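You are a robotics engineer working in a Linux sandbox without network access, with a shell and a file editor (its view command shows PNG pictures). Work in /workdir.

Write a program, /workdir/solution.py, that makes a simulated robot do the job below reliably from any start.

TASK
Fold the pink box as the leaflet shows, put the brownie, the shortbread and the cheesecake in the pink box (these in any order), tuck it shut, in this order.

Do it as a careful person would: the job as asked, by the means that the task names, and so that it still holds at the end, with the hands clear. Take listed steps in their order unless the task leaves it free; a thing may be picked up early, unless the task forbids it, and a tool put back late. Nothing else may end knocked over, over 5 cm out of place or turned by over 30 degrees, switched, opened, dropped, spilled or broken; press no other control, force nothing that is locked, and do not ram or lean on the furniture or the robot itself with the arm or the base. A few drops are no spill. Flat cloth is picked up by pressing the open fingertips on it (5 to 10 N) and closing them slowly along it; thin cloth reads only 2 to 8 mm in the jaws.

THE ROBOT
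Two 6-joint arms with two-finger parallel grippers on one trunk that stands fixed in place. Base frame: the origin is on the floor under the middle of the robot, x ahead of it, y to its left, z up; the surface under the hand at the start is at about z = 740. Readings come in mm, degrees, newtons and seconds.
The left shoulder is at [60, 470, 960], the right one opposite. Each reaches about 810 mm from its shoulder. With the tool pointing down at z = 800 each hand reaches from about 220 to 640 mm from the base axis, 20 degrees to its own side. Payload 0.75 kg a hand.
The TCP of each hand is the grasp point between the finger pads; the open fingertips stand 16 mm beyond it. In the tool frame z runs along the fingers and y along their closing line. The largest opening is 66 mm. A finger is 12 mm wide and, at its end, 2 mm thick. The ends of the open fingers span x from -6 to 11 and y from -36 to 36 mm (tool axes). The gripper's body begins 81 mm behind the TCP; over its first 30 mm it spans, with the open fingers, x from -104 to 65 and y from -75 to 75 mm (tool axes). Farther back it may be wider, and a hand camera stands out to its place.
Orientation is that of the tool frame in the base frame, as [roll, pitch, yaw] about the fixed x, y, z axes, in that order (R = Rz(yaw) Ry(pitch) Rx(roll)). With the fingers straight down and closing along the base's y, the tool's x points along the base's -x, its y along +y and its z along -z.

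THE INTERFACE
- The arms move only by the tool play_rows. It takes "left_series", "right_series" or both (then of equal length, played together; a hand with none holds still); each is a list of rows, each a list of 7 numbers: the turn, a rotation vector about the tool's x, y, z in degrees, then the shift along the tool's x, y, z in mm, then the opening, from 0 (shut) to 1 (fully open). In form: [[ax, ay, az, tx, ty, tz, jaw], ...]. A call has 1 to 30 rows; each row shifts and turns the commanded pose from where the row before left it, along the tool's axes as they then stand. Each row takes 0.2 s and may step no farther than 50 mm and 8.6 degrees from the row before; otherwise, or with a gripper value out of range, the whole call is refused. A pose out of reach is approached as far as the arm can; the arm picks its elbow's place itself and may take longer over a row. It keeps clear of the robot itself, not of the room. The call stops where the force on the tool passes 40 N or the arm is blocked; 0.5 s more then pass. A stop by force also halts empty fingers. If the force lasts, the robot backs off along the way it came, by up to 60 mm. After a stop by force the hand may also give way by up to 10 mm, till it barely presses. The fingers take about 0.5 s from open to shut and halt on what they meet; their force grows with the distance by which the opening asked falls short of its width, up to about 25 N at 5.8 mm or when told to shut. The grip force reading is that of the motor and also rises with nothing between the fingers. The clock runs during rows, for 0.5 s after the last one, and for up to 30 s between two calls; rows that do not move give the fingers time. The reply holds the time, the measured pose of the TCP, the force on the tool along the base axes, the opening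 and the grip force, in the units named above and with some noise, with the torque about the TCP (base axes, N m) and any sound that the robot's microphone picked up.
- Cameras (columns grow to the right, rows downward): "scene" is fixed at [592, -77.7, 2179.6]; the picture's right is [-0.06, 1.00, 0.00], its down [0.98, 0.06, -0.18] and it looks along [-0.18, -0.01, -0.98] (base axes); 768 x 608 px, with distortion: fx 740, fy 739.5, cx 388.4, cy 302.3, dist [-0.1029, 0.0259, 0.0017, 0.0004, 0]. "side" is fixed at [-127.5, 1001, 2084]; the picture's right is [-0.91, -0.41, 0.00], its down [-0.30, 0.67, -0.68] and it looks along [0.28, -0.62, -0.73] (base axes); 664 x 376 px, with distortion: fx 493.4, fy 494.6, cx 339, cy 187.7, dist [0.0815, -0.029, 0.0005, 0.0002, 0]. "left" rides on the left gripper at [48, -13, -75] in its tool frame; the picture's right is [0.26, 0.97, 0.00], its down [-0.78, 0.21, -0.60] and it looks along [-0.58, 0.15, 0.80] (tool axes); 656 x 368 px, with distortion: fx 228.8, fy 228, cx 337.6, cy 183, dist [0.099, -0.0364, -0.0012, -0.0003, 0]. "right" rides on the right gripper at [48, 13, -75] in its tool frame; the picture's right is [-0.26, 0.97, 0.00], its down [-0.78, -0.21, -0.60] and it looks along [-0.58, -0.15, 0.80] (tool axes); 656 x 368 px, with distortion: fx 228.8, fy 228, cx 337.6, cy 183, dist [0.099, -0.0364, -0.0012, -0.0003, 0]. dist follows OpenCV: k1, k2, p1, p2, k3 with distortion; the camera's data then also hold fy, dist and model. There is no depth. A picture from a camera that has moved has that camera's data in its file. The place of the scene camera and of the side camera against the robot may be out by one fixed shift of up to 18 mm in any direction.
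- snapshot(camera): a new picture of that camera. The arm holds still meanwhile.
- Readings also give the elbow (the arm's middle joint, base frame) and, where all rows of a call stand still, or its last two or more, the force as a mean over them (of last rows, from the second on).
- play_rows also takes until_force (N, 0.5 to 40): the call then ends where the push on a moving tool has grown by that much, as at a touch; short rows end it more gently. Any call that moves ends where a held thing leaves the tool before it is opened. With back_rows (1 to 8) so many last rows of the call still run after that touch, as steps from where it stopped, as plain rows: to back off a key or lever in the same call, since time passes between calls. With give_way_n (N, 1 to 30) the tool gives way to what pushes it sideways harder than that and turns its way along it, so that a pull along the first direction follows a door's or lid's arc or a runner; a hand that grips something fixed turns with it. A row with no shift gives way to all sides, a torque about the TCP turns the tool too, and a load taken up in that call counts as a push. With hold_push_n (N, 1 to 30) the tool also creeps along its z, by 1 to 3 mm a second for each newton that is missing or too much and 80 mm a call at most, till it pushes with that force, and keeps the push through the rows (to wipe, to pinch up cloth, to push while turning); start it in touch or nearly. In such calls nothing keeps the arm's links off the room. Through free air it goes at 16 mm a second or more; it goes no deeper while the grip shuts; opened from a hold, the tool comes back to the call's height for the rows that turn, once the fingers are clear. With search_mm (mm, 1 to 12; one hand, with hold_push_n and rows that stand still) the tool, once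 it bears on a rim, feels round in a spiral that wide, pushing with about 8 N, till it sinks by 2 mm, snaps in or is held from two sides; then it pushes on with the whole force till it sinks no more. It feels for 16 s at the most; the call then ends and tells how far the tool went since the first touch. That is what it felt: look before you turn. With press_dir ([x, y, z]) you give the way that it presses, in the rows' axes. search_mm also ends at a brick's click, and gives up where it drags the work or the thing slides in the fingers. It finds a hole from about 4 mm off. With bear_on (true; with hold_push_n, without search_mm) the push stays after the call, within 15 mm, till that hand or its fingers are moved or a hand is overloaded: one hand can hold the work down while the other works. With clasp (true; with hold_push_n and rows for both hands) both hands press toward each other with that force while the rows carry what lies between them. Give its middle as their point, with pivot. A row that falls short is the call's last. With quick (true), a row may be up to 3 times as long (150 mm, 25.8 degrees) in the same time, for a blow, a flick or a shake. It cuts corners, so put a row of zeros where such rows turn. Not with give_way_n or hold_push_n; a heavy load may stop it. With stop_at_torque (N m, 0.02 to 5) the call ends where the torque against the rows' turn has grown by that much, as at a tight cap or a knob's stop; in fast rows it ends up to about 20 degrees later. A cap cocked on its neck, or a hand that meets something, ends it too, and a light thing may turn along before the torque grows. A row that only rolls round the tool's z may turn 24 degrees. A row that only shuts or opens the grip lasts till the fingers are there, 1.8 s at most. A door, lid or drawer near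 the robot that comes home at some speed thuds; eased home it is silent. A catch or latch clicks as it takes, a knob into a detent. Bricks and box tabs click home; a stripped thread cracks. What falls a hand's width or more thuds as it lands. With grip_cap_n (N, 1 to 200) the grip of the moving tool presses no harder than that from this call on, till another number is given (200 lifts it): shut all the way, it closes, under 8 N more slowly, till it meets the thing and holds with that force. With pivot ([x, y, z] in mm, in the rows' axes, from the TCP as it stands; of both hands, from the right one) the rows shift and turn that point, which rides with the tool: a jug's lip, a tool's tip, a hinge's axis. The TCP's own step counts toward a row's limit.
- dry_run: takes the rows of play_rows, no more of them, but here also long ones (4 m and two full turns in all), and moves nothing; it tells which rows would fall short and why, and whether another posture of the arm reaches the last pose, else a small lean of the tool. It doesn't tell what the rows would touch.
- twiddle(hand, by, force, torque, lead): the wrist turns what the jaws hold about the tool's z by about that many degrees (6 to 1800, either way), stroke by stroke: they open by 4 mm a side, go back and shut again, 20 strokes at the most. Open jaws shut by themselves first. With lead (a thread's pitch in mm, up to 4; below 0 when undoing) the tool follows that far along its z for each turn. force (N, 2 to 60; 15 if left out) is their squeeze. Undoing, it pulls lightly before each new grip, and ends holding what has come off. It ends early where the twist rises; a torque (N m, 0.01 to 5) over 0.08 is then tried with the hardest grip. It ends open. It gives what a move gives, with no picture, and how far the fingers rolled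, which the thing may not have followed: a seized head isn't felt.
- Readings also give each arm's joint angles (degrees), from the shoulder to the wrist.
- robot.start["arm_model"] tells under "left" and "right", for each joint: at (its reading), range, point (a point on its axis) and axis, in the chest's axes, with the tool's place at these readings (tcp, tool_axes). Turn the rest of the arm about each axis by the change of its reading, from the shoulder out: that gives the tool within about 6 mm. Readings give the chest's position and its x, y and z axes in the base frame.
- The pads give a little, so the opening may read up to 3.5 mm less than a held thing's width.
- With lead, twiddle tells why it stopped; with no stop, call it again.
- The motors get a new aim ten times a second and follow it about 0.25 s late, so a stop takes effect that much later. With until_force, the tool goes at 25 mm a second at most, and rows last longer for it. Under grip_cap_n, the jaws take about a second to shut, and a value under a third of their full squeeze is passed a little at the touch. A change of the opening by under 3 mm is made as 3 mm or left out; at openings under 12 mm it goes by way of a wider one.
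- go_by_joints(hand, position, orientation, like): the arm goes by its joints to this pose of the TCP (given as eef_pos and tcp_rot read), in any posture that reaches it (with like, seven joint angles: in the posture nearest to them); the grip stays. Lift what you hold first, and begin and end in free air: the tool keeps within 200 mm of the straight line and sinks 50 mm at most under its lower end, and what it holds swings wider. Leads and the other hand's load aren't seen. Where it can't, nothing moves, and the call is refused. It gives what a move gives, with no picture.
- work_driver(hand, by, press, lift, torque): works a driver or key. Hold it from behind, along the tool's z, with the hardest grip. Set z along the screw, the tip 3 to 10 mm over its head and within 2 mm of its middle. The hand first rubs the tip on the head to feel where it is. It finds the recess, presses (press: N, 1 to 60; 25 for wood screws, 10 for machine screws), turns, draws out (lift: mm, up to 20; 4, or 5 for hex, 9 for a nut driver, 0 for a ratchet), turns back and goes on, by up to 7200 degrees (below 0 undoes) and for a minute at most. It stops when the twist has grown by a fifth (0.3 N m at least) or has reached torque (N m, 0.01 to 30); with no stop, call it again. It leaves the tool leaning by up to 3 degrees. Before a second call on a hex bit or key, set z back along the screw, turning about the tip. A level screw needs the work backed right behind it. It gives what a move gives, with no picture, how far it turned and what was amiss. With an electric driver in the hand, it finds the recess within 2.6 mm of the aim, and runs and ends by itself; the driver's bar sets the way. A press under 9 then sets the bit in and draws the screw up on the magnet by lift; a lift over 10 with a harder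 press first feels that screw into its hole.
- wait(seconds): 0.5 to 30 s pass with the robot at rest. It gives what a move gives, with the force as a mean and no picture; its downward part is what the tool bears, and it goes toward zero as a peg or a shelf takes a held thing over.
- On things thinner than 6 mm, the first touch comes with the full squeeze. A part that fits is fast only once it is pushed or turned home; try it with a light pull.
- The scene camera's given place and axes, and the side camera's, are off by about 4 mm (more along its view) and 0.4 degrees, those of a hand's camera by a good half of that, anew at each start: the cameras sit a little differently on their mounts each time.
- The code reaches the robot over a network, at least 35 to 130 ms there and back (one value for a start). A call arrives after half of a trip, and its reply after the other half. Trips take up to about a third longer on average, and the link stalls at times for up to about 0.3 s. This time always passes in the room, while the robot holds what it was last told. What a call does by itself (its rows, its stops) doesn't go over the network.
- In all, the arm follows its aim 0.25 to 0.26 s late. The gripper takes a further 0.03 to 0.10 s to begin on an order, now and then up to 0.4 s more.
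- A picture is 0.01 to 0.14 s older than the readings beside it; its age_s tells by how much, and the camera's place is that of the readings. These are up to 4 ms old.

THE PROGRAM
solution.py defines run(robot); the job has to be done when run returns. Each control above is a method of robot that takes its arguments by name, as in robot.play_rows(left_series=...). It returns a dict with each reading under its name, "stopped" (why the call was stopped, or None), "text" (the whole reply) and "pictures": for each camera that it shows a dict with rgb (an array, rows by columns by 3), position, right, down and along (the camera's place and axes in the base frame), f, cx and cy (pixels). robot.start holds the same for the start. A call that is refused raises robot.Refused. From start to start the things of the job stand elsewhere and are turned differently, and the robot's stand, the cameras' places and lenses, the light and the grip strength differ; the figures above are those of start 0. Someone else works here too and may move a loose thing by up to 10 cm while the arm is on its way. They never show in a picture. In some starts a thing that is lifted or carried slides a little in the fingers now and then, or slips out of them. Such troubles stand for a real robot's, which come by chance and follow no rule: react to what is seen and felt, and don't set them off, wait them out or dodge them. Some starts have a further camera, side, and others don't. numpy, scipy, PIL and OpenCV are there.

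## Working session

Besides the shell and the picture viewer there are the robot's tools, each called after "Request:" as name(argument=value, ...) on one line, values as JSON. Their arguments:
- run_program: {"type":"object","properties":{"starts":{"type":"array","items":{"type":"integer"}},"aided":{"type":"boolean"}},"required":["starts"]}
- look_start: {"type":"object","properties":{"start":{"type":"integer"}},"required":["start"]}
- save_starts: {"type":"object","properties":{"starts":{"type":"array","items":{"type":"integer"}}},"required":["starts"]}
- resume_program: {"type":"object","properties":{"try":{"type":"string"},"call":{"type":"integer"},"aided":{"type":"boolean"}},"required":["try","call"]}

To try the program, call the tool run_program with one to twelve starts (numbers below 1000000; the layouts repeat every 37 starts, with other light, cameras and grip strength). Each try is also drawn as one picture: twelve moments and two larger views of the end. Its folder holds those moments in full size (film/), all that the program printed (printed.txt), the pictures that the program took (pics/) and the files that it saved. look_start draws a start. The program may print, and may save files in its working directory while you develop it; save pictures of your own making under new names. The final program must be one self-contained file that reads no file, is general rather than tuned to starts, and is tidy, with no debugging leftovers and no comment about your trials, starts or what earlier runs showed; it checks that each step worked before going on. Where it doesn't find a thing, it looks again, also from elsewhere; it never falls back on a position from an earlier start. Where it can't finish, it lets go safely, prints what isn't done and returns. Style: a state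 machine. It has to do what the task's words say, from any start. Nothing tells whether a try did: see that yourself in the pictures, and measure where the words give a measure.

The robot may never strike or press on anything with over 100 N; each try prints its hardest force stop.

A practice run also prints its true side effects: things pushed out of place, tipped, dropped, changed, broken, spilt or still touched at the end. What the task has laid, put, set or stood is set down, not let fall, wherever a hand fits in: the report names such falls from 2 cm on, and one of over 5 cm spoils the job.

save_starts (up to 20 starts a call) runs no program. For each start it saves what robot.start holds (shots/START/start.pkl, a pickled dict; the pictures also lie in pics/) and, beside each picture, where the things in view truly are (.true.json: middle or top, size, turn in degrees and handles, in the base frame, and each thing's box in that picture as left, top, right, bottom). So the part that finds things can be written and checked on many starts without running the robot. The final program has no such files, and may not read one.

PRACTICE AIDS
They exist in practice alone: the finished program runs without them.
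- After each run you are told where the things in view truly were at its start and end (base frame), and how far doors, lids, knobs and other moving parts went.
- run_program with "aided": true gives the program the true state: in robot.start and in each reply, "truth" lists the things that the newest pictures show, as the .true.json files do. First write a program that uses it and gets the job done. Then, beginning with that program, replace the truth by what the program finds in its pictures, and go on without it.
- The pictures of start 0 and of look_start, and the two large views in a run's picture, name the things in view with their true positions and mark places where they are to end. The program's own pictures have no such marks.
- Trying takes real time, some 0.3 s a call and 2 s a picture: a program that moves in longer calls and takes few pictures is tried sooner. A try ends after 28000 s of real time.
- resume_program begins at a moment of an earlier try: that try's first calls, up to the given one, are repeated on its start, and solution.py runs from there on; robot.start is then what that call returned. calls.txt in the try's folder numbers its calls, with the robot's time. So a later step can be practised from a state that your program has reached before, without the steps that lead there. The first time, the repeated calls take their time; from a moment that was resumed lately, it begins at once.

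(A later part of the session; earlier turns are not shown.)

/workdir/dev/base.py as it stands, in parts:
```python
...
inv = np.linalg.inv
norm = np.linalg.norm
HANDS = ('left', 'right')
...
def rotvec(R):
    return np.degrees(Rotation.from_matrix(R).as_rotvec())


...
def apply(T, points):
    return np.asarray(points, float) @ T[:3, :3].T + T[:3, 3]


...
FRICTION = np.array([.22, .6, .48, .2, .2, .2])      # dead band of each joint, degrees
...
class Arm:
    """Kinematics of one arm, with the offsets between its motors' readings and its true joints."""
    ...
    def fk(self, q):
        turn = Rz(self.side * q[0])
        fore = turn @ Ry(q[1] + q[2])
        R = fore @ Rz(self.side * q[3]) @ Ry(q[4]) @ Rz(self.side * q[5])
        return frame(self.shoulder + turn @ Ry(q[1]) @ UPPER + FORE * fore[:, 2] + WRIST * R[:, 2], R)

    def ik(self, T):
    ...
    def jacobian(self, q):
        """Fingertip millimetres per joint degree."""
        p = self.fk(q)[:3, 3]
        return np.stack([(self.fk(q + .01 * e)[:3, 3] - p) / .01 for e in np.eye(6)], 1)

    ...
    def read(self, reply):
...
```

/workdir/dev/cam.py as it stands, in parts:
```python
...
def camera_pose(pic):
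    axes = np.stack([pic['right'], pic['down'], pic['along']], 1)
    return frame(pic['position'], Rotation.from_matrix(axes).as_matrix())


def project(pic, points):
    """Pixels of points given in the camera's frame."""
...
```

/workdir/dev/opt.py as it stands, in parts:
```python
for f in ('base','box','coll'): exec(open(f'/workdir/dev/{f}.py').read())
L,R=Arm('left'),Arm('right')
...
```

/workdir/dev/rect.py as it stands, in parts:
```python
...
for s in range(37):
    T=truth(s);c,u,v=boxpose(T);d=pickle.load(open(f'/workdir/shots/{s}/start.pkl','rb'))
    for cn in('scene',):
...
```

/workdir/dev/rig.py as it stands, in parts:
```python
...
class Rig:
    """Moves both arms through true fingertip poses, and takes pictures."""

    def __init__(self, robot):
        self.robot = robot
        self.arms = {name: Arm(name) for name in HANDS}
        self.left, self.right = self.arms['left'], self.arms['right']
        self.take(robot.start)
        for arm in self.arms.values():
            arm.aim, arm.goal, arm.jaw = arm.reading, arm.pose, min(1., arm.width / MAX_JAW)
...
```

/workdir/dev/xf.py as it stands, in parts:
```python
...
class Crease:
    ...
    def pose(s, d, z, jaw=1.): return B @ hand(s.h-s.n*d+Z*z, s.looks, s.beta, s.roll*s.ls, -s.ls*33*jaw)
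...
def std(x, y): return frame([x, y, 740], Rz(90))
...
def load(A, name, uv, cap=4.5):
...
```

View /workdir/pics/t.png

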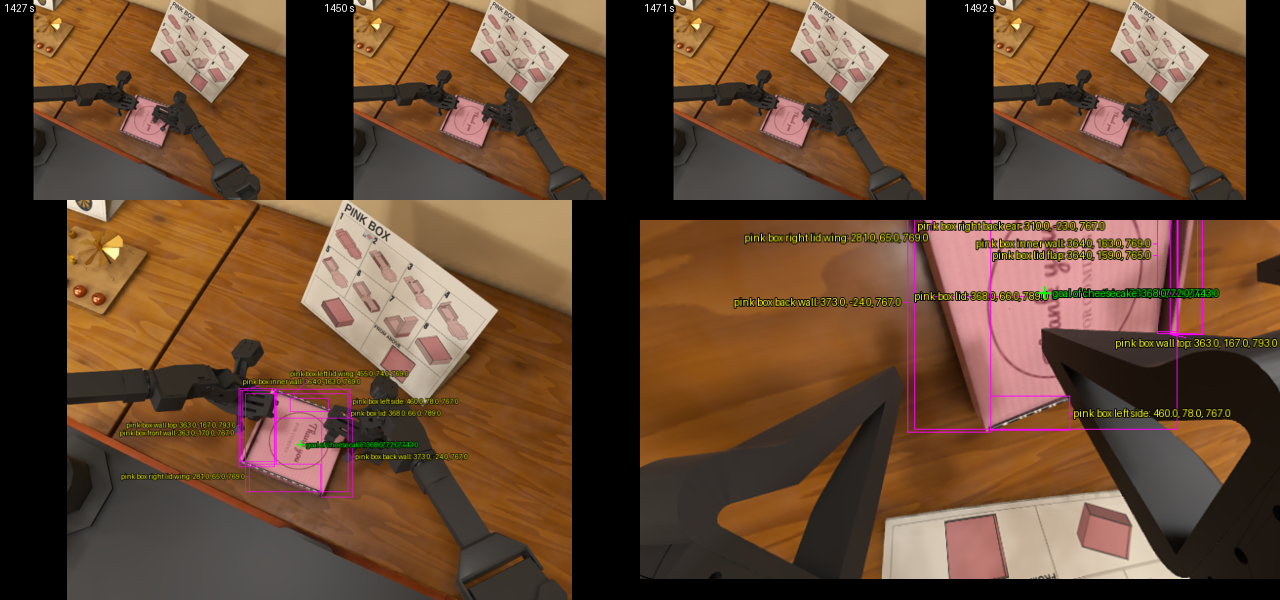

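```bash
cd /workdir; ls shots | tr '\n' ' '; cat > dev/g1.py <<'EOF'
import pickle,json
for f in ('base','cam','box'): exec(open(f'/workdir/dev/{f}.py').read())
def ortho(pic,x0,x1,y0,y1,mm,z=740):
    xs=np.arange(x0,x1,mm); ys=np.arange(y0,y1,mm)
    G=np.stack([*np.meshgrid(xs,ys,indexing='ij'),np.full((len(xs),len(ys)),z)],-1)
    uv=project(pic,apply(inv(camera_pose(pic)),G)).astype(np.float32)
    return cv2.remap(pic['rgb'],uv[...,0],uv[...,1],cv2.INTER_AREA)
ims=[]
for s in range(37):
    st=pickle.load(open(f'/workdir/shots/{s}/start.pkl','rb')); mm=4.
    im=ortho(st['pictures']['scene'],140,760,-800,480,mm).copy()
    P=lambda x,y:(int((y+800)/mm),int((x-140)/mm))
    cv2.rectangle(im,P(215,-625),P(576,130),(0,255,0),1); cv2.putText(im,str(s),(2,12),0,.45,(255,255,255),1)
    ims.append(im)
ims+= [ims[0]*0]*3
W=np.vstack([np.hstack(ims[i:i+4]) for i in range(0,40,4)])
cv2.imwrite('/workdir/pics/t.png',W[:775,:,::-1]); cv2.imwrite('/workdir/pics/t2.png',W[775:,:,::-1])
EOF
python3 dev/g1.py
```

```text
0 1 10 11 12 13 14 15 16 17 18 19 2 20 21 22 23 24 25 26 27 28 29 3 30 31 32 33 34 35 36 4 5 6 7 8 9 
```

View /workdir/pics/t.png

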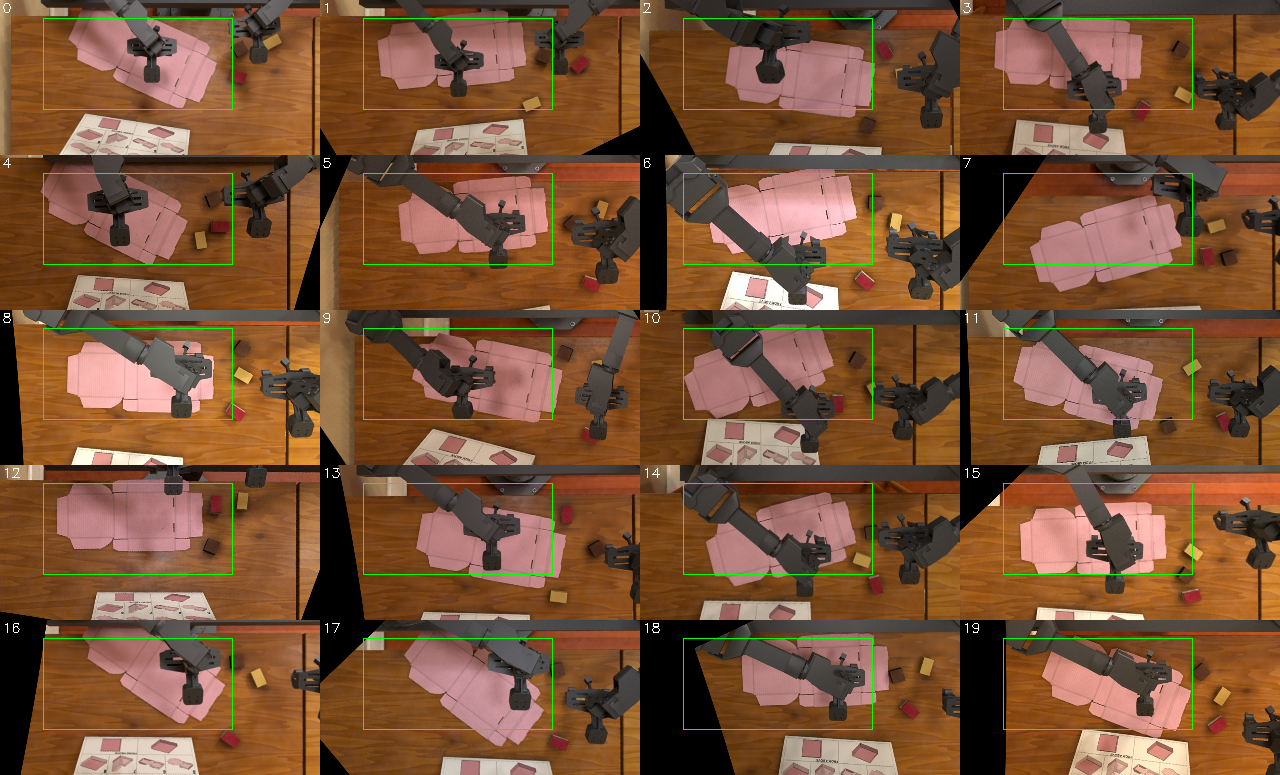

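View /workdir/pics/t2.png

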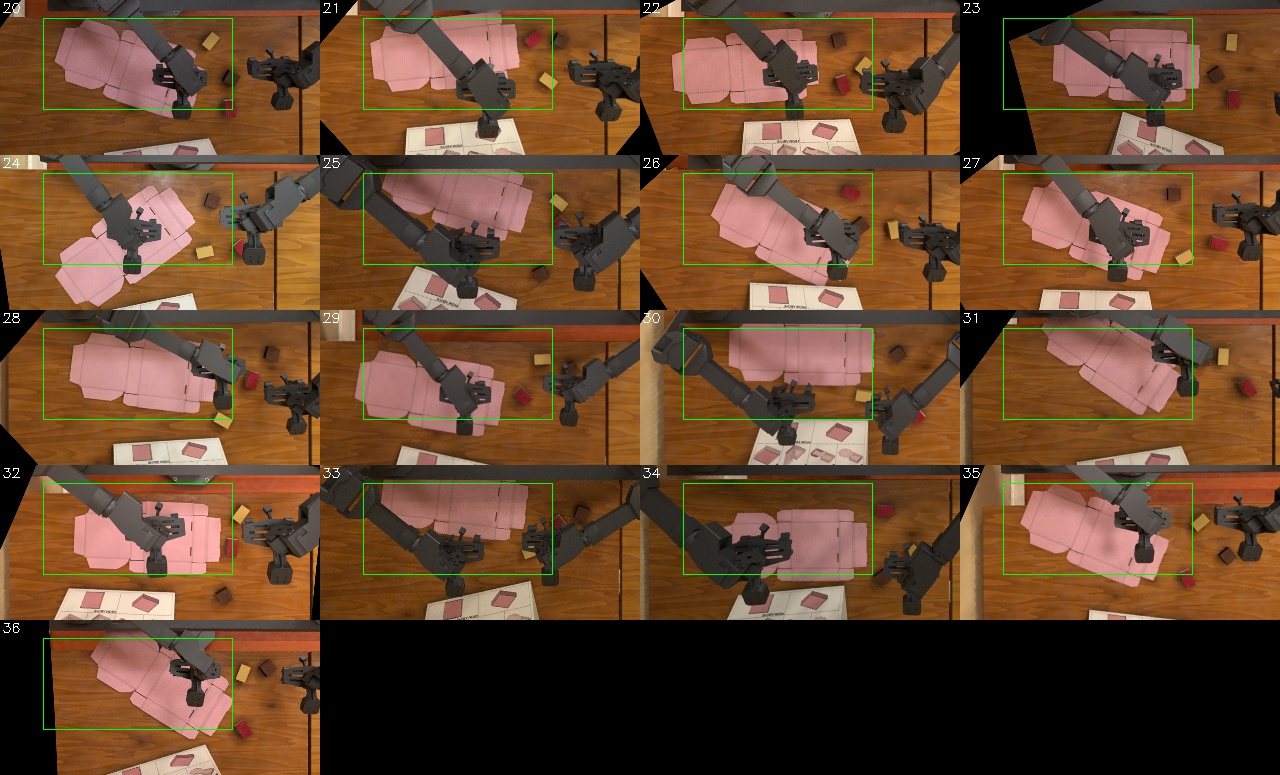

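```bash
cd /workdir; cat > dev/g2.py <<'EOF'
import pickle,sys
for f in ('base','cam','box'): exec(open(f'/workdir/dev/{f}.py').read())
np.set_printoptions(precision=1,suppress=True,linewidth=200)
D=pickle.load(open(sys.argv[1]+'/dyn.pkl','rb')); h=sys.argv[2]; a=Arm(h)
for d in D:
    if int(sys.argv[3])<=d['n']<=int(sys.argv[4]):
        s=d['arms'][h]; a.offset=s['offset']; a.read({h+'_tcp_rot':s['rot'],h+'_eef_pos':s['pos'],h+'_grip_width':s['w'],h+'_force':s['F'],h+'_ft_torque':s['M']})
        print(d['n'],'err',(a.pose-s['goal'])[:3,3],rotvec(a.pose[:3,:3]@s['goal'][:3,:3].T),'tips',[apply(a.pose,[4,k*s['w']/2,0])-[0,0,740] for k in (1,-1)],'w',s['w'],'F',a.force,'push',np.array(s['push'],float))
EOF
python3 dev/g2.py runs/073_start23 right 324 343
```

```text
325 err [-6.1  7.6  0.4] [0.6 0.4 0.1] tips [array([ 373.2, -370.1,   18.2]), array([ 373. , -422.4,   12.1])] w 52.6 F [2.1 0.7 1.7] push [0. 0. 0.]
326 err [-5.9 -8.8  1.3] [ 0.1  1.5 -1.2] tips [array([ 374. , -374.5,    4.4]), array([ 372.6, -428.3,    1.3])] w 53.9 F [-15.9 -11.   34.4] push [  0.   3. -21.]
327 err [ -6.  -10.1  -0.4] [ 4.   1.7 -1.6] tips [array([ 374. , -377.7,    4.5]), array([ 372.4, -427.8,    1.7])] w 50.2 F [ 0.1 -0.7  4.3] push [  0.   6. -21.]
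328 err [-0.3 -6.  -0.6] [-0.9  0.8  0.4] tips [array([ 378.7, -378.6,    4.3]), array([ 379. , -415.8,   18.5])] w 39.8 F [-10.3  -6.8  22.3] push [  0.   6. -21.]
329 err [-0.4 -6.1 -1.2] [-0.6  0.7  0.2] tips [array([ 378.7, -378.4,    4.6]), array([ 378.9, -413.3,   23.6])] w 39.8 F [-8.3 -8.  18.4] push [  0.   6. -21.]
330 err [ 0.6 -5.2 -1.6] [-0.7  0.5  0.2] tips [array([ 379.8, -376.8,    4.8]), array([ 380. , -409. ,   28.9])] w 40.2 F [-7.6 -6.7 13.8] push [  0.   6. -21.]
331 err [ 1.9 -4.1 -2. ] [-0.6  0.6  0.4] tips [array([ 381. , -375.2,    5.1]), array([ 381.4, -403.9,   33.4])] w 40.3 F [-5.5 -6.6 12.2] push [  0.   6. -21.]
332 err [ 2.7 -3.1 -1.8] [-0.7  0.5  0.4] tips [array([ 381.8, -374.1,    5.3]), array([ 382.1, -402.8,   33.7])] w 40.3 F [-4.5 -6.3 11. ] push [  0.   6. -21.]
333 err [ 3.6 -9.2  0.2] [-1.  -0.3  0. ] tips [array([ 383. , -369.9,   50.2]), array([ 382.6, -430.3,   75.8])] w 65.6 F [ 4.3  2.8 -2.2] push [0. 0. 0.]
334 err [ 5.3 -9.8  1. ] [-1.3 -0.4  0.1] tips [array([ 331.2, -227. ,  160.2]), array([ 331.3, -292.6,  161.7])] w 65.6 F [-0.1  0.4 -2.7] push [0. 0. 0.]
336 err [ 2.7 -2.3  0.1] [-0.2 -0.2 -0.2] tips [array([ 390.8, -375.2,   17.5]), array([ 390.9, -427.1,   12.2])] w 52.2 F [ 0.6 -0.3  2. ] push [0. 0. 0.]
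337 err [  2.3 -12.8   1.3] [-0.4  0.1 -1.2] tips [array([ 390.8, -373.9,    4.2]), array([ 389.9, -426.9,    1.5])] w 53.1 F [-4.5 -9.6 22.9] push [ -0.   3. -21.]
338 err [ 3.2 -2.9  1. ] [-0.  -0.3 -0.2] tips [array([ 391.3, -369.8,    4. ]), array([ 391.3, -411.4,    4.6])] w 41.6 F [-4.7 -7.5 20.4] push [ -0.   6. -21.]
339 err [ 2.9 -2.5 -0.4] [-0.3 -0.1 -0.3] tips [array([ 391. , -369.4,    4.4]), array([ 390.9, -407.9,   18.6])] w 41.0 F [-5.5 -8.  17.8] push [ -0.   6. -21.]
340 err [ 2.6 -3.1 -1.3] [ 0.1  0.1 -0.5] tips [array([ 390.7, -369.8,    4.5]), array([ 390.6, -405.7,   23.5])] w 40.6 F [-3.6 -7.9 17.4] push [ -0.   6. -21.]
341 err [ 2.8 -3.3 -1.9] [-0.1  0.  -0.4] tips [array([ 390.9, -369.8,    4.7]), array([ 390.8, -402.2,   28.4])] w 40.2 F [-3.3 -9.5 17.7] push [ -0.   6. -21.]
342 err [ 2.8 -2.4 -2.1] [-0.2  0.  -0.4] tips [array([ 390.9, -368.5,    5.2]), array([ 390.9, -397. ,   33. ])] w 39.8 F [-2.3 -8.1 15.4] push [ -0.   6. -21.]
343 err [ 2.8 -1.5 -1.9] [-0.3  0.  -0.4] tips [array([ 390.9, -367.6,    5.4]), array([ 390.9, -396.1,   33.2])] w 39.8 F [-2.  -8.1 14. ] push [ -0.   6. -21.]
```

```bash
cd /workdir; cat > dev/g3.py <<'EOF'
import pickle,sys
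for f in ('base','cam','box'): exec(open(f'/workdir/dev/{f}.py').read())
np.set_printoptions(precision=2,suppress=True,linewidth=200,formatter={'float':lambda v:'%5.2f'%v})
D=pickle.load(open(sys.argv[1]+'/dyn.pkl','rb')); h=sys.argv[2]; a=Arm(h); qp=None
for d in D:
    if int(sys.argv[3])<=d['n']<=int(sys.argv[4]):
        s=d['arms'][h]; a.offset=s['offset']; a.read({h+'_tcp_rot':s['rot'],h+'_eef_pos':s['pos'],h+'_grip_width':s['w'],h+'_force':s['F'],h+'_ft_torque':s['M']})
        qa=a.ik(s['aim'])
        if not np.any(s['push']): print(d['n'],'z%3d'%(a.pose[2,3]-740),'e%4.1f'%norm((a.pose-s['goal'])[:3,3]),'aim-q',qa-a.q,'lead',s['lead'],'bias',s['bias'])
EOF
python3 dev/g3.py runs/073_start23 right 317 420
```

```text
318 z 19 e 2.4 aim-q [-0.60  0.36  0.90 -0.43 -0.51 -0.70] lead [-0.22  0.60  0.48 -0.20 -0.20  0.20] bias [-0.44  0.15 -0.57 -0.19  0.67 -0.37]
322 z 77 e 2.5 aim-q [-0.85 -1.08 -0.20 -0.10 -0.04 -1.31] lead [-0.22 -0.60 -0.48  0.20  0.20 -0.20] bias [-0.41 -0.05 -0.07 -0.21  0.18 -0.64]
323 z159 e 1.9 aim-q [-0.57 -0.75  0.43  0.21  0.60 -0.87] lead [ 0.22 -0.60  0.48  0.20  0.20  0.20] bias [-0.41 -0.05 -0.07 -0.21  0.18 -0.64]
325 z 15 e 9.8 aim-q [-1.86  0.96 -0.44 -1.19  0.21 -0.90] lead [-0.22  0.60  0.48  0.20 -0.20 -0.20] bias [-0.60 -0.10 -0.06 -0.10  0.29 -0.85]
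333 z 63 e 9.9 aim-q [-0.34 -0.64 -0.07  0.96  0.14 -1.06] lead [-0.22 -0.60  0.48  0.20 -0.20 -0.20] bias [-1.12  0.13 -0.49 -0.75  0.35 -0.78]
334 z161 e11.2 aim-q [ 0.13 -0.34 -0.94  0.86 -0.07 -0.47] lead [ 0.22 -0.60 -0.48  0.20  0.20 -0.20] bias [-1.12  0.13 -0.49 -0.75  0.35 -0.78]
336 z 14 e 3.5 aim-q [-0.51  0.65  0.35  0.52 -0.14 -0.89] lead [-0.22  0.60  0.48  0.20 -0.20 -0.20] bias [-0.60  0.20 -0.48 -0.04  0.04 -0.52]
344 z 59 e 4.2 aim-q [-0.41 -1.00  0.08  0.85  0.40 -1.04] lead [-0.22 -0.60  0.48  0.20 -0.20 -0.20] bias [-0.45  0.12 -0.30  0.14  0.05 -0.61]
345 z157 e 3.5 aim-q [-0.33 -0.70 -1.10  1.01  0.47 -0.89] lead [ 0.22 -0.60 -0.48  0.20  0.20 -0.20] bias [-0.45  0.12 -0.30  0.14  0.05 -0.61]
347 z 20 e 1.8 aim-q [-0.47  0.49  0.06 -0.05  0.24 -0.24] lead [-0.22  0.60  0.48  0.20 -0.20 -0.20] bias [-0.50  0.01 -0.46  0.47  0.16 -0.65]
348 z  7 e 8.6 aim-q [ 1.08  0.09 -0.32  0.52 -0.01 -0.35] lead [ 0.22  0.60 -0.48  0.20 -0.20  0.20] bias [-0.37 -0.05 -0.44  0.11  0.30 -0.35]
349 z  6 e 7.3 aim-q [-0.99  0.38  0.51 -1.35  0.33  0.44] lead [-0.22  0.60  0.47  0.20 -0.20 -0.20] bias [-0.37 -0.05 -0.44  0.11  0.30 -0.35]
350 z 27 e 3.1 aim-q [ 0.25 -0.83 -0.71 -0.74  0.72  1.06] lead [ 0.22 -0.60 -0.48 -0.20  0.20  0.20] bias [-0.37 -0.05 -0.44  0.11  0.30 -0.35]
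351 z 26 e 3.0 aim-q [ 0.03  0.40 -0.92  0.58  0.84 -0.66] lead [ 0.22  0.60 -0.48 -0.20  0.20  0.20] bias [-0.37 -0.05 -0.44  0.11  0.30 -0.35]
352 z 26 e 4.3 aim-q [ 0.01  0.22 -0.61  0.91  0.59 -0.79] lead [ 0.22  0.60 -0.48 -0.20  0.20  0.20] bias [-0.37 -0.05 -0.44  0.11  0.30 -0.35]
353 z 76 e 1.0 aim-q [-0.38 -0.71 -0.90 -0.16  0.40  0.82] lead [-0.22 -0.60 -0.48 -0.20  0.20  0.20] bias [-0.37 -0.05 -0.44  0.11  0.30 -0.35]
354 z157 e 2.4 aim-q [-0.42 -0.72 -1.29  0.48  0.82 -0.04] lead [ 0.22 -0.60 -0.48 -0.20  0.20  0.20] bias [-0.37 -0.05 -0.44  0.11  0.30 -0.35]
356 z 23 e 8.5 aim-q [-0.23 -0.59  0.73  1.15 -0.25 -0.66] lead [-0.22  0.60  0.48 -0.20 -0.20  0.20] bias [-0.51 -0.08 -0.62  0.40  0.46 -0.29]
357 z 22 e 9.1 aim-q [ 0.05 -1.20  1.05  1.56 -0.23 -0.88] lead [-0.22  0.60  0.48 -0.20 -0.20  0.20] bias [-0.26 -0.64 -0.18  0.87  0.21 -0.58]
358 z 25 e 4.9 aim-q [-0.32 -0.12 -1.17  1.17  0.46 -0.64] lead [-0.22  0.60 -0.48  0.20  0.20 -0.20] bias [-0.26 -0.64 -0.18  0.87  0.21 -0.58]
359 z 28 e 0.6 aim-q [ 0.02 -1.35 -0.58  1.11  0.01 -0.28] lead [ 0.19 -0.51 -0.41  0.17  0.14  0.17] bias [-0.22 -0.66 -0.49  0.93  0.24 -0.54]
360 z 93 e 5.2 aim-q [-0.09 -1.75 -1.07  1.17  0.58 -0.49] lead [ 0.22 -0.60 -0.48  0.20  0.20 -0.06] bias [-0.22 -0.66 -0.49  0.93  0.24 -0.54]
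361 z162 e 4.1 aim-q [-0.69 -0.62 -0.22  0.85  0.64 -0.22] lead [-0.22 -0.60  0.48  0.20 -0.20  0.20] bias [-0.22 -0.66 -0.49  0.93  0.24 -0.54]
363 z 13 e 2.2 aim-q [-0.36 -0.15  0.43  1.08  0.05 -0.79] lead [ 0.22  0.60  0.48 -0.20 -0.20  0.20] bias [-0.34 -0.34 -0.59  0.79  0.54 -0.48]
371 z 62 e 2.7 aim-q [ 0.06 -1.47  0.64  0.55  0.11 -0.06] lead [ 0.22 -0.60  0.48 -0.20 -0.20  0.20] bias [-0.46 -0.54 -0.32  1.04  0.39 -0.74]
372 z160 e 1.6 aim-q [-0.09 -0.70 -0.40  0.56  0.55 -0.02] lead [ 0.22 -0.60  0.48 -0.20 -0.20  0.20] bias [-0.46 -0.54 -0.32  1.04  0.39 -0.74]
374 z 18 e 4.2 aim-q [ 0.15 -0.10 -0.10  2.02  0.50 -1.35] lead [ 0.22  0.60  0.48 -0.20 -0.20  0.20] bias [-0.39 -0.32 -0.60  0.90  0.57 -0.48]
375 z  7 e 2.1 aim-q [-0.53 -0.19 -0.92  3.17  0.54 -3.29] lead [-0.22  0.60 -0.48  0.20  0.20 -0.20] bias [-0.23 -0.51 -0.59  1.56  0.64 -1.01]
376 z 11 e 7.9 aim-q [ 0.01 -0.39  0.12  2.89  0.10 -2.49] lead [ 0.22 -0.60  0.48 -0.20 -0.20  0.20] bias [-0.23 -0.51 -0.59  1.56  0.64 -1.01]
377 z 10 e 5.6 aim-q [ 0.04 -0.33  0.01  0.63  0.08 -0.98] lead [ 0.22 -0.60  0.48 -0.20 -0.20  0.20] bias [-0.23 -0.51 -0.59  1.56  0.64 -1.01]
378 z 32 e 5.0 aim-q [-0.49 -0.65 -0.62  0.19  0.24 -0.47] lead [-0.22 -0.60 -0.48  0.20  0.20 -0.20] bias [-0.23 -0.51 -0.59  1.56  0.64 -1.01]
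379 z 25 e 7.1 aim-q [-0.11  0.23 -0.46  0.12  0.28  0.27] lead [-0.22  0.60 -0.48  0.20  0.20  0.20] bias [-0.23 -0.51 -0.59  1.56  0.64 -1.01]
380 z 25 e 7.3 aim-q [-0.08  0.07 -0.19  0.03  0.10  0.16] lead [-0.22  0.60 -0.48  0.20  0.20  0.20] bias [-0.23 -0.51 -0.59  1.56  0.64 -1.01]
381 z 81 e 4.3 aim-q [ 0.11 -0.72 -1.07  0.00  0.74 -0.32] lead [ 0.22 -0.60 -0.48  0.20  0.20 -0.20] bias [-0.23 -0.51 -0.59  1.56  0.64 -1.01]
382 z164 e 6.2 aim-q [-0.10 -0.42 -0.93  0.01  0.52  0.86] lead [-0.22 -0.60 -0.48  0.20  0.20  0.20] bias [-0.23 -0.51 -0.59  1.56  0.64 -1.01]
384 z 27 e 1.6 aim-q [ 0.03  0.25  0.18  0.15 -0.06  0.14] lead [-0.22  0.60  0.48 -0.20 -0.20  0.01] bias [-0.06 -0.17 -0.52  0.81  0.48 -0.26]
385 z 27 e 2.1 aim-q [ 0.14  0.12  0.26  0.19  0.00  0.27] lead [-0.22  0.60  0.48 -0.20 -0.20  0.01] bias [ 0.10 -0.26 -0.41  0.58  0.31 -0.07]
386 z 27 e 2.3 aim-q [ 0.27 -1.38  0.83  0.28 -0.28  0.29] lead [ 0.22 -0.60  0.48 -0.20 -0.20  0.20] bias [ 0.10 -0.26 -0.41  0.58  0.31 -0.07]
387 z 27 e 1.4 aim-q [ 0.18 -1.21  0.46  0.26 -0.12  0.33] lead [ 0.15 -0.51  0.41 -0.17 -0.17  0.17] bias [ 0.09 -0.57  0.05  0.52  0.07  0.03]
388 z 27 e 1.6 aim-q [ 0.12 -1.19  0.19  0.21 -0.03  0.41] lead [ 0.11 -0.51  0.29 -0.17 -0.12  0.17] bias [ 0.07 -0.65  0.05  0.47  0.06  0.11]
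389 z 27 e 1.4 aim-q [ 0.07 -1.03 -0.54  0.15 -0.01  0.38] lead [ 0.08 -0.36 -0.41 -0.17 -0.08  0.17] bias [ 0.06 -0.67  0.01  0.41  0.07  0.18]
390 z 98 e 1.1 aim-q [ 0.32 -1.34 -0.44  0.34  0.06 -0.49] lead [ 0.22 -0.60 -0.48  0.20  0.20 -0.17] bias [ 0.06 -0.67  0.01  0.41  0.07  0.18]
391 z162 e 3.1 aim-q [-0.11 -0.50 -0.06 -0.12  0.35  0.82] lead [-0.22 -0.60  0.48  0.20 -0.20  0.20] bias [ 0.06 -0.67  0.01  0.41  0.07  0.18]
393 z 22 e 3.6 aim-q [-0.01  0.82  0.32 -0.18 -0.37 -0.24] lead [-0.22  0.60  0.48  0.20 -0.20 -0.20] bias [ 0.08 -0.28 -0.26  0.05  0.31  0.40]
397 z 78 e 1.3 aim-q [ 0.36 -0.96 -0.51 -0.41  0.14  1.11] lead [ 0.22 -0.60 -0.48 -0.20  0.20  0.20] bias [ 0.14 -0.03 -0.21 -0.17  0.07  0.18]
398 z158 e 1.8 aim-q [ 0.34 -0.66  0.08 -0.26  0.19  0.85] lead [ 0.22 -0.60  0.48 -0.20  0.20  0.20] bias [ 0.14 -0.03 -0.21 -0.17  0.07  0.18]
400 z159 e 2.0 aim-q [ 0.28 -0.63  0.08 -0.18  0.11  0.64] lead [ 0.22 -0.60  0.48 -0.20  0.20  0.20] bias [ 0.13 -0.04 -0.30 -0.11  0.03  0.41]
401 z159 e 2.2 aim-q [ 0.27 -0.59  0.04 -0.17  0.10  0.74] lead [ 0.22 -0.60  0.48 -0.20  0.20  0.20] bias [ 0.13 -0.04 -0.30 -0.11  0.03  0.41]
402 z 63 e 1.5 aim-q [-0.10  0.68 -0.21 -0.20  0.10  0.75] lead [-0.12  0.60  0.48 -0.20 -0.20  0.20] bias [ 0.13 -0.04 -0.30 -0.11  0.03  0.41]
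403 z 31 e 2.9 aim-q [-0.20  0.16  0.20  0.00 -0.20  0.08] lead [-0.22  0.60  0.48 -0.20 -0.20  0.20] bias [ 0.08  0.02 -0.50 -0.06  0.16  0.48]
404 z 30 e 4.3 aim-q [ 0.52  0.03 -0.34  0.19 -0.19 -0.33] lead [ 0.22  0.46 -0.12 -0.20  0.02 -0.20] bias [ 0.08  0.02 -0.50 -0.06  0.16  0.48]
405 z 30 e 4.2 aim-q [ 0.45 -0.00 -0.40  0.19 -0.01 -0.29] lead [ 0.22  0.46 -0.12 -0.20  0.02 -0.20] bias [ 0.08  0.02 -0.50 -0.06  0.16  0.48]
406 z 97 e 6.3 aim-q [ 0.22 -1.39 -0.91  0.12  0.67 -0.29] lead [ 0.22 -0.60 -0.48  0.20  0.20 -0.14] bias [ 0.08  0.02 -0.50 -0.06  0.16  0.48]
407 z160 e 4.8 aim-q [-0.28 -0.99  0.65 -0.31  0.08 -0.11] lead [-0.22 -0.60  0.48  0.20 -0.20 -0.20] bias [ 0.08  0.02 -0.50 -0.06  0.16  0.48]
409 z160 e 3.7 aim-q [-0.29 -0.79  0.32 -0.31  0.21 -0.12] lead [-0.22 -0.60  0.48  0.20 -0.20 -0.20] bias [ 0.01 -0.19 -0.16 -0.28  0.22  0.29]
410 z160 e 3.6 aim-q [-0.29 -0.76  0.29 -0.31  0.22 -0.12] lead [-0.22 -0.60  0.48  0.20 -0.20 -0.20] bias [ 0.01 -0.19 -0.16 -0.28  0.22  0.29]
411 z160 e 3.4 aim-q [-0.25 -0.76  0.28 -0.38  0.14 -0.04] lead [-0.22 -0.60  0.48  0.20 -0.20 -0.20] bias [ 0.01 -0.19 -0.16 -0.28  0.22  0.29]
412 z 62 e 1.9 aim-q [ 0.31  0.36  0.26  0.03 -0.25 -0.10] lead [ 0.22  0.60  0.48  0.20 -0.20 -0.20] bias [ 0.01 -0.19 -0.16 -0.28  0.22  0.29]
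413 z 30 e 3.4 aim-q [ 0.34  0.39 -0.35 -0.04  0.48 -0.05] lead [ 0.22  0.60  0.48  0.20 -0.20 -0.20] bias [ 0.05 -0.21 -0.19 -0.23  0.09  0.20]
414 z 30 e 3.0 aim-q [-0.06 -0.06 -0.26 -0.18 -0.40  1.13] lead [ 0.11  0.60 -0.48 -0.20 -0.20  0.20] bias [ 0.05 -0.21 -0.19 -0.23  0.09  0.20]
415 z 29 e 3.2 aim-q [-0.05 -0.43  0.41 -0.17 -0.66  0.79] lead [ 0.11  0.60 -0.48 -0.20 -0.20  0.20] bias [ 0.05 -0.21 -0.19 -0.23  0.09  0.20]
416 z 95 e 7.8 aim-q [-0.27 -1.73 -0.44 -0.22  0.18  0.69] lead [-0.22 -0.60 -0.48 -0.20  0.20  0.20] bias [ 0.05 -0.21 -0.19 -0.23  0.09  0.20]
417 z161 e 2.1 aim-q [-0.28 -0.82  0.59 -0.14 -0.18 -0.21] lead [-0.22 -0.60  0.48 -0.20 -0.20 -0.20] bias [ 0.05 -0.21 -0.19 -0.23  0.09  0.20]
419 z161 e 1.3 aim-q [-0.23 -0.75  0.43 -0.21 -0.17 -0.12] lead [-0.22 -0.60  0.48 -0.20 -0.20 -0.20] bias [-0.01 -0.22 -0.04 -0.08  0.05  0.09]
420 z160 e 1.2 aim-q [-0.21 -0.75  0.40 -0.21 -0.15 -0.11] lead [-0.22 -0.60  0.48 -0.20 -0.20 -0.20] bias [-0.01 -0.22 -0.04 -0.08  0.05  0.09]
```

```bash
cd /workdir; cat > dev/g4.py <<'EOF'
import pickle,sys,glob
for f in ('base','cam','box'): exec(open(f'/workdir/dev/{f}.py').read())
np.set_printoptions(precision=2,suppress=True,linewidth=200,formatter={'float':lambda v:'%5.2f'%v})
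from collections import defaultdict
data=defaultdict(list)
for f in sorted(glob.glob('runs/*/dyn.pkl')):
    S=f.split('start')[1].split('/')[0]
    try: D=pickle.load(open(f,'rb'))
    except: continue
    for h in HANDS:
        a=Arm(h); last=None
        for d in D:
            s=d['arms'][h]
            if 'push' not in s or 'lead' not in s: continue
            a.offset=s['offset']; a.read({h+'_tcp_rot':s['rot'],h+'_eef_pos':s['pos'],h+'_grip_width':s['w'],h+'_force':s['F'],h+'_ft_torque':s['M']})
            qa=a.ik(s['aim'])
            if qa is None or np.any(s['push']) or a.pose[2,3]<795: last=qa; continue
            if last is not None and abs(qa-last).max()<.5: continue
            last=qa; data[S,h].append(np.r_[a.q,qa-a.q,s['lead']/FRICTION])
def grav(a,q):
    R=a.fk(q)[:3,:3]; J=a.jacobian(q)[2]; 
    return J
for (S,h),v in data.items():
    v=np.unique(np.round(v,2),axis=0); a=Arm(h)
    if len(v)<15: continue
    print(S,h,len(v)); G=np.array([grav(a,q) for q in v[:,:6]])
    for j in range(6):
        y=v[:,6+j]
        for nm,A in (('f',[v[:,12+j]]),('f+q',[v[:,12+j],v[:,j]/90]),('f+q+g',[v[:,12+j],v[:,j]/90,G[:,j]/5])):
            A=np.c_[np.array(A).T,np.ones(len(v))]; c=np.linalg.lstsq(A,y,rcond=None)[0]
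            print('  q%d'%(j+1),nm,c,'%.2f'%np.std(y-A@c),end=' |')
        print()
EOF
python3 dev/g4.py
```

```text
23 left 144
  q1 f [ 0.33  0.08] 1.35 |  q1 f+q [ 0.38 -1.06  0.64] 1.35 |  q1 f+q+g [ 0.38 -1.06  0.00  0.64] 1.35 |
  q2 f [ 0.81 -0.43] 1.26 |  q2 f+q [ 1.00 -2.65  0.48] 1.14 |  q2 f+q+g [ 1.00 -2.14  0.36  0.92] 1.14 |
  q3 f [ 0.30  0.13] 1.34 |  q3 f+q [ 0.45 -0.82  0.93] 1.33 |  q3 f+q+g [ 0.45 -0.82  0.04  0.97] 1.33 |
  q4 f [ 0.25  0.64] 0.57 |  q4 f+q [ 0.25 -0.15  0.66] 0.57 |  q4 f+q+g [ 0.25 -0.21  0.20  0.66] 0.57 |
  q5 f [ 0.09 -0.11] 0.50 |  q5 f+q [ 0.13 -0.78  0.41] 0.48 |  q5 f+q+g [ 0.13 -0.78 -0.08  0.40] 0.48 |
  q6 f [ 0.98  0.23] 6.21 |  q6 f+q [ 0.93 -1.64  0.78] 6.17 |  q6 f+q+g [ 0.93 -1.64  0.00  0.78] 6.17 |
23 right 388
  q1 f [ 0.27 -0.14] 0.40 |  q1 f+q [ 0.27  0.01 -0.14] 0.40 |  q1 f+q+g [ 0.27  0.01  0.00 -0.14] 0.40 |
  q2 f [ 0.81  0.07] 0.82 |  q2 f+q [ 0.89 -1.27  0.39] 0.79 |  q2 f+q+g [ 0.86 -3.92 -1.65 -1.46] 0.74 |
  q3 f [ 0.42 -0.11] 0.56 |  q3 f+q [ 0.52 -1.12  1.13] 0.49 |  q3 f+q+g [ 0.55 -0.90 -0.72  0.20] 0.48 |
  q4 f [ 0.18 -0.14] 0.60 |  q4 f+q [ 0.16 -0.20 -0.11] 0.59 |  q4 f+q+g [ 0.19 -0.93  1.21 -0.12] 0.59 |
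  q5 f [ 0.16  0.09] 0.38 |  q5 f+q [ 0.16 -0.25  0.25] 0.38 |  q5 f+q+g [ 0.16 -0.37  0.29  0.33] 0.38 |
  q6 f [ 0.40 -0.27] 0.58 |  q6 f+q [ 0.42 -0.17 -0.27] 0.57 |  q6 f+q+g [ 0.42 -0.17  0.00 -0.27] 0.57 |
```

```bash
cd /workdir; for r in 046 049 052 053 054; do echo "#### $r"; awk '/^def run\(robot\)/{f=1} f' runs/${r}_start23/solution.py; grep -v '!!' runs/${r}_start23/printed.txt | cut -c1-170 | tail -32; done
```

```text
#### 046
def run(robot):
    global B
    begin(robot, '045_start23/ck_a.pkl')
    retruth()
    S = lambda: tang('front')+tang('rim')+tang('inner')
    scoop(R, 'inner', 0, -1, 0, max(S(), 10), lag=5, top=140, fw=(0, 6)); look(R)
    checkpoint('s', rb, g, B)
    carry(R, 'near side', 0, -1, 0, std(385, -90)); look(R); rep('carried')
    checkpoint('c', rb, g, B)
    hold(R, (-39, -30), -6, 24, force=20, jaw=.5)
    lift_front(L)
    checkpoint('l', rb, g, B)
    lock_front(L)
    home(L); lift_off(R); look(R); rep('end')
    checkpoint('a', rb, g, B); rb.dump()
in w 43.8 a [0.0, 8.8, 9.5]; shut w 1.9 a [3.0, 28.4, 41.1]; top w 1.9 a [9.3, 28.3, 100.5]; held w 1.9 a [9.2, 26.5, 103.1]; 210 rest  FW=1 WT=14 IW=60 LS=82 RS=81 lb=64
CHECKPOINT s call 212
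carried w 1.8 221 carried  WT=14 IW=60 LS=82 RS=81 lb=64 rb=80 LW=1 RW=1 | [383, -90, 741] y-179 t0
CHECKPOINT c call 221
grip [163.6  28.7] w 1.9 F [4. 2. 0.] [0.7, 12.5, 60.4, 80.9, 81.9, 77.0]  [383, -89, 741] y-179 t0;
lifted [131.3  70.4] w 1.9 F [11.  3. -2.] [46.5, 12.5, 44.1, 80.9, 81.9, 78.4]  [384, -89, 741] y-179 t0;
rest [140.8  91. ] w 25.9 F [ 0. -0. -3.] [22.9, 13.6, 60.4, 80.9, 81.8, 77.5]  [384, -89, 741] y-179 t0;
CHECKPOINT l call 229
under [118.6  33. ] w 65.9 F [5. 4. 2.] [22.9, 13.6, 60.4, 80.9, 98.1, 77.5]  [384, -89, 741] y-179 t0;
up [75.1 67.4] w 65.9 F [9. 4. 2.] [88.3, 13.6, 60.3, 79.3, 89.2, 89.2]  [384, -89, 741] y-179 t0;
over [83.3 63.6] w 45.0 F [-3. -4. -2.] [86.9, 13.2, 60.3, 78.8, 88.8, 88.8]  [383, -91, 741] y-178 t0;
level [80.4 54.1] w 39.2 F [8. 3. 6.] [89.7, 12.4, 77.5, 78.8, 90.6, 91.3]  [383, -91, 741] y-178 t0;
down [78.9 51.6] w 34.7 F [10.  4. 17.] [90.7, 11.9, 91.3, 79.7, 91.5, 91.6]  [383, -91, 741] y-178 t0;
down [80.2 47.7] w 31.7 F [11.  5. 23.] [90.6, 11.5, 102.0, 81.1, 91.1, 91.1]  [383, -91, 741] y-178 t0;
wait [82.2 39.3] w 27.7 F [ 2. -0. 15.] [90.6, 22.7, 109.2, 83.8, 91.3, 91.3]  [384, -91, 741] y-178 t0;
shut [87.9 39.1] w 17.6 F [-3. -1. 12.] [89.6, 31.3, 117.5, 85.6, 89.6, 89.6]  [384, -91, 741] y-178 t0;
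held [91.1 37.7] w 10.6 F [ 2.  1. 10.] [90.5, 45.3, 123.9, 87.2, 89.9, 89.9]  [384, -91, 741] y-178 t0;
held [92.1 36.1] w 8.0 F [-1. -1.  9.] [90.5, 57.5, 121.4, 87.7, 90.0, 90.0]  [384, -91, 741] y-178 t0;
held [92.2 36. ] w 8.0 F [-1. -0.  9.] [90.5, 58.4, 120.8, 87.8, 90.0, 90.0]  [384, -91, 741] y-178 t0;
free [98.  83.7] w 25.9 F [-1. -0. -3.] [50.7, 32.1, 73.0, 82.6, 82.4, 81.0]  [384, -90, 741] y-178 t0;
247 end  WT=32 IW=73 LS=82 RS=83 lb=64 rb=79 LW=1 | [384, -90, 741] y-178 t0
CHECKPOINT a call 247
#### 049
def run(robot):
    global B
    begin(robot, '047_start23/ck_l.pkl')
    A = L; beta = 10
    def S(b, roll, g_, f=None): return (sect(b, roll, g_/2, beta=beta), g_/66, f)
    g.move({A: [S((98.5, 28), 0, 27, F(-1, 0, -6))]}, step=4, rest=3); fsay('down', A)
    g.take(rb.wait(seconds=5)); fsay('wait', A)
    g.move({A: [(sect((93.5, 30), 0, beta=beta), 0, F(0, 0, -4))]}, step=3, rest=6); fsay('shut', A)
    for k in range(6):
        g.take(rb.wait(seconds=4)); fsay('held', A)
        if A.width < 8.3: break
    checkpoint('p', rb, g, B)
    for k in range(3):
        g.move({A: [(sect((93.5, where(A)[2]), 0, beta=beta), 0, F(0, 0, -24))]}, step=4, rest=15); fsay('drag', A)
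    for k in range(3):
        g.move({A: [(sect((93.5, max(8, where(A)[2])), 0, beta=beta), 0, F(0, 0, -24))]}, step=4, rest=6, grip_cap_n=14); fsay('drag light', A)
    rb.dump()
down [83.3 34.8] w 28.5 F [ 6.  1. 13.] [89.5, 25.2, 113.1, 84.5, 89.8, 89.8]  [383, -90, 741] y-178 t0;
wait [83.6 30.7] w 26.6 F [ 1. -1.  8.] [90.5, 28.6, 116.2, 85.7, 90.9, 90.9]  [383, -90, 741] y-178 t0;
shut [91.6 30.6] w 10.1 F [-5. -2.  1.] [90.5, 50.0, 123.7, 87.3, 89.9, 89.9]  [383, -90, 741] y-178 t0;
held [92.8 30. ] w 7.8 F [-6. -2.  2.] [90.5, 58.3, 121.1, 87.7, 90.0, 90.0]  [383, -90, 741] y-178 t0;
CHECKPOINT p call 242
drag [93.1 29.8] w 8.0 F [-12.  -5.  19.] [90.5, 59.6, 119.9, 87.9, 90.0, 90.0]  [383, -90, 741] y-178 t0;
drag [93.3 29.9] w 8.0 F [-8. -4. 19.] [90.5, 59.8, 119.7, 87.9, 90.0, 90.0]  [383, -90, 741] y-178 t0;
drag [93.4 29.9] w 8.0 F [-8. -5. 19.] [90.5, 59.9, 119.6, 87.9, 90.0, 90.0]  [383, -89, 741] y-178 t0;
drag light [93.6 29.7] w 8.3 F [-10.  -5.  18.] [90.5, 60.6, 118.9, 88.0, 90.0, 90.0]  [383, -89, 741] y-178 t0;
drag light [93.6 29.6] w 8.3 F [-6. -2. 17.] [90.5, 60.8, 118.7, 88.0, 90.0, 90.0]  [383, -89, 741] y-178 t0;
drag light [93.7 29.5] w 8.3 F [-5. -3. 18.] [90.5, 60.9, 118.6, 88.0, 90.0, 90.0]  [383, -89, 741] y-178 t0;
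#### 052
def run(robot):
    global B
    begin(robot, '049_start23/ck_p.pkl')
    A = L; H = R
    S = lambda z: sect((93.5, z), 0, v=66, beta=24)
    g.move({A: [(A.goal, 18/66)]}, rest=2); g.move({A: [S(28)]}, turn=3); g.move({A: [(S(28), 0)]}, rest=15); fsay('repinched', A)
    P = lambda z, u=105: B@hand([u, -45, z], 270, 0, 54)
    g.move({H: [H.goal, shifted(H.goal, [0, 0, 10]), shifted(H.goal, [0, 0, 90])]})
    g.move({H: [(T, 0) for T in swing(H, P(105, 20))]+[P(80, 90), P(70)]}); g.settle(H); fsay('above', H)
    checkpoint('q', rb, g, B)
    g.move({H: [P(60), (P(57), 0, (0, 0, -10))]}, step=3, rest=3); fsay('press', H)
    g.move({H: [(P(54), 0, (0, 0, -24))]}, step=3, rest=8); fsay('press', H)
    g.move({A: [(A.goal, 14/66)]}, rest=10); fsay('open', A)
    for k in range(3): g.take(rb.wait(seconds=4)); fsay('held', H)
    g.move({A: [(A.goal, 0)]}, rest=10, grip_cap_n=8); fsay('light', A)
    for k in range(2): g.take(rb.wait(seconds=4)); fsay('held', H)
    g.move({A: [(A.goal, 0)]}, rest=10, grip_cap_n=200); fsay('shut', A)
    g.move({A: [(A.goal, .4), A.goal]}, rest=3); fsay('open', A)
    checkpoint('a', rb, g, B); rb.dump()
repinched [92.9 30.5] w 7.8 F [-8. -2.  0.] [90.5, 58.0, 121.3, 87.8, 90.0, 90.0]  [384, -90, 741] y-178 t0;
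above [105.1  69.3] w 0.0 F [-3.  5.  1.] [90.5, 58.8, 120.6, 87.9, 90.0, 90.0]  [383, -89, 742] y-179 t0;
CHECKPOINT q call 249
press [105.3  55.4] w 0.0 F [-1.  4.  8.] [90.5, 59.0, 120.5, 87.9, 90.0, 90.0]  [383, -89, 742] y-179 t0;
press [105.7  55.3] w 0.0 F [-4.  5. 19.] [90.5, 59.6, 119.9, 88.0, 90.0, 90.0]  [383, -89, 742] y-179 t0;
open [94.3 30.9] w 14.2 F [-0. -1. -1.] [89.9, 63.5, 107.4, 88.0, 89.6, 89.6]  [383, -88, 742] y-179 t0;
held [105.9  54.8] w 0.0 F [-1.  3. 17.] [89.7, 64.9, 104.3, 88.1, 89.6, 89.6]  [382, -88, 742] y-179 t0;
held [106.1  54.8] w 0.0 F [-1.  2. 18.] [89.6, 65.3, 103.7, 88.1, 89.6, 89.6]  [382, -88, 742] y-179 t0;
held [106.1  54.5] w 0.0 F [-0.  1. 16.] [89.4, 68.2, 101.1, 88.1, 89.6, 89.6]  [382, -88, 742] y-179 t0;
light [95.4 31.2] w 11.2 F [ 2.  0. -0.] [89.5, 70.2, 104.5, 88.2, 89.8, 89.8]  [382, -88, 742] y-179 t0;
held [106.1  54.2] w 0.0 F [-1.  2. 17.] [89.5, 70.2, 104.7, 88.2, 89.8, 89.8]  [382, -88, 742] y-179 t0;
held [106.1  54.2] w 0.0 F [-0.  1. 16.] [89.6, 70.1, 104.8, 88.2, 89.8, 89.8]  [383, -88, 742] y-179 t0;
shut [95.7 31. ] w 8.2 F [-4. -1.  0.] [90.0, 70.1, 110.0, 88.4, 89.6, 89.6]  [383, -88, 742] y-179 t0;
open [94.9 31.1] w 26.2 F [-2. -1. -1.] [89.8, 69.7, 108.4, 88.3, 89.6, 89.6]  [383, -88, 741] y-179 t0;
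CHECKPOINT a call 260
#### 053
def run(robot):
    global B
    begin(robot, '052_start23/ck_a.pkl')
    A = L; H = R
    P = lambda z, u=105: B@hand([u, -45, z], 270, 0, 54)
    g.move({A: [(A.goal, 1.)]}, rest=4); fsay('wide', H)
    for k in range(2): g.take(rb.wait(seconds=5)); fsay('held', H)
    g.move({H: [(P(52), 0, (0, 0, -32))]}, step=3, rest=8); fsay('press', H)
    for k in range(3): g.take(rb.wait(seconds=5)); fsay('held', H)
    g.move({H: [(P(54), 0), P(62), P(75)]}, step=4, rest=8); fsay('off', H)
    g.take(rb.wait(seconds=5)); fsay('held', H); g.picture('right'); g.picture('left')
    checkpoint('a', rb, g, B); rb.dump()
wide [106.3  54.6] w 0.0 F [ 0.  0. 17.] [89.8, 69.7, 108.4, 88.3, 89.6, 89.6]  [383, -88, 741] y-179 t0;
held [106.3  54.6] w 0.0 F [-1.  0. 17.] [89.8, 69.7, 108.1, 88.3, 89.6, 89.6]  [383, -88, 741] y-179 t0;
held [106.4  54.6] w 0.0 F [-0. -0. 16.] [89.8, 69.8, 107.8, 88.3, 89.6, 89.6]  [383, -88, 741] y-179 t0;
press [106.4  54.4] w 0.0 F [-2.  2. 24.] [89.7, 70.1, 107.3, 88.3, 89.6, 89.6]  [383, -88, 741] y-179 t0;
held [106.5  54.4] w 0.0 F [-2.  2. 25.] [89.7, 70.2, 107.0, 88.3, 89.6, 89.6]  [383, -88, 741] y-179 t0;
held [106.6  54.4] w 0.0 F [-1.  1. 24.] [89.7, 70.2, 106.6, 88.3, 89.6, 89.6]  [383, -88, 741] y-179 t0;
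held [106.7  54.4] w 0.0 F [-1.  1. 24.] [89.6, 70.2, 106.4, 88.3, 89.6, 89.6]  [383, -88, 741] y-179 t0;
off [103.5  70.6] w 0.0 F [ 4. -4. -4.] [87.2, 51.1, 83.5, 85.6, 89.2, 89.2]  [383, -89, 741] y-179 t0;
held [103.   71.2] w 0.0 F [ 2. -3. -3.] [87.1, 50.6, 83.5, 85.6, 89.2, 89.2]  [383, -89, 741] y-179 t0;
CHECKPOINT a call 271
#### 054
def run(robot):
    global B
    begin(robot, '052_start23/ck_a.pkl')
    A = L; H = R
    P = lambda z, u=105: B@hand([u, -45, z], 270, 0, 54)
    g.move({A: [(A.goal, 0)]}, rest=10, grip_cap_n=200); fsay('shut', A)
    g.move({H: [(P(52), 0, (0, 0, -30))]}, step=3, rest=8); fsay('press', H)
    for cap in (12, 8, 5, 3, 2):
        g.move({A: [(A.goal, 0)]}, rest=20, grip_cap_n=cap); fsay('cap %d %s' % (cap, g.reply['left_gripper_force']), A)
    g.move({A: [(A.goal, 1.)]}, rest=4); fsay('wide', H)
    g.move({H: [(P(54), 0), P(62), P(75)]}, step=4, rest=8); fsay('off', H)
    checkpoint('a', rb, g, B); rb.dump()
shut [95.8 30.9] w 8.3 F [2. 1. 0.] [90.0, 71.7, 108.5, 88.4, 89.6, 0.0]  [383, -88, 742] y-179 t0;
press [106.1  54.3] w 0.0 F [-3.  2. 23.] [90.0, 71.7, 108.5, 88.4, 89.6, 0.0]  [383, -88, 742] y-179 t0;
cap 12 13.9 [95.5 30.8] w 8.6 F [-3. -0.  0.] [90.0, 72.4, 107.8, 88.5, 89.6, 0.0]  [383, -88, 742] y-179 t0;
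cap 8 10.1 [95.5 30.8] w 8.8 F [-2. -1. -1.] [90.0, 73.8, 106.5, 88.5, 89.6, 0.0]  [383, -88, 742] y-179 t0;
cap 5 7.2 [96.1 30.8] w 9.0 F [ 2.  1. -0.] [89.9, 76.9, 103.4, 88.7, 89.6, 0.0]  [383, -88, 742] y-179 t0;
cap 3 4.3 [95.9 30.8] w 9.3 F [-0.  0.  0.] [89.9, 78.3, 102.1, 88.7, 89.6, 0.0]  [383, -88, 742] y-179 t0;
cap 2 3.6 [95.9 30.8] w 9.3 F [ 0. -1. -0.] [89.9, 78.4, 102.0, 88.7, 89.6, 0.0]  [384, -88, 742] y-179 t0;
wide [106.4  53.2] w 0.0 F [-1.  2. 22.] [89.8, 78.9, 100.2, 88.8, 89.6, 0.0]  [384, -88, 742] y-179 t0;
off [103.6  71.5] w 0.0 F [ 4. -4. -4.] [89.6, 75.4, 103.5, 88.6, 89.6, 0.0]  [383, -88, 742] y-179 t0;
CHECKPOINT a call 269
```

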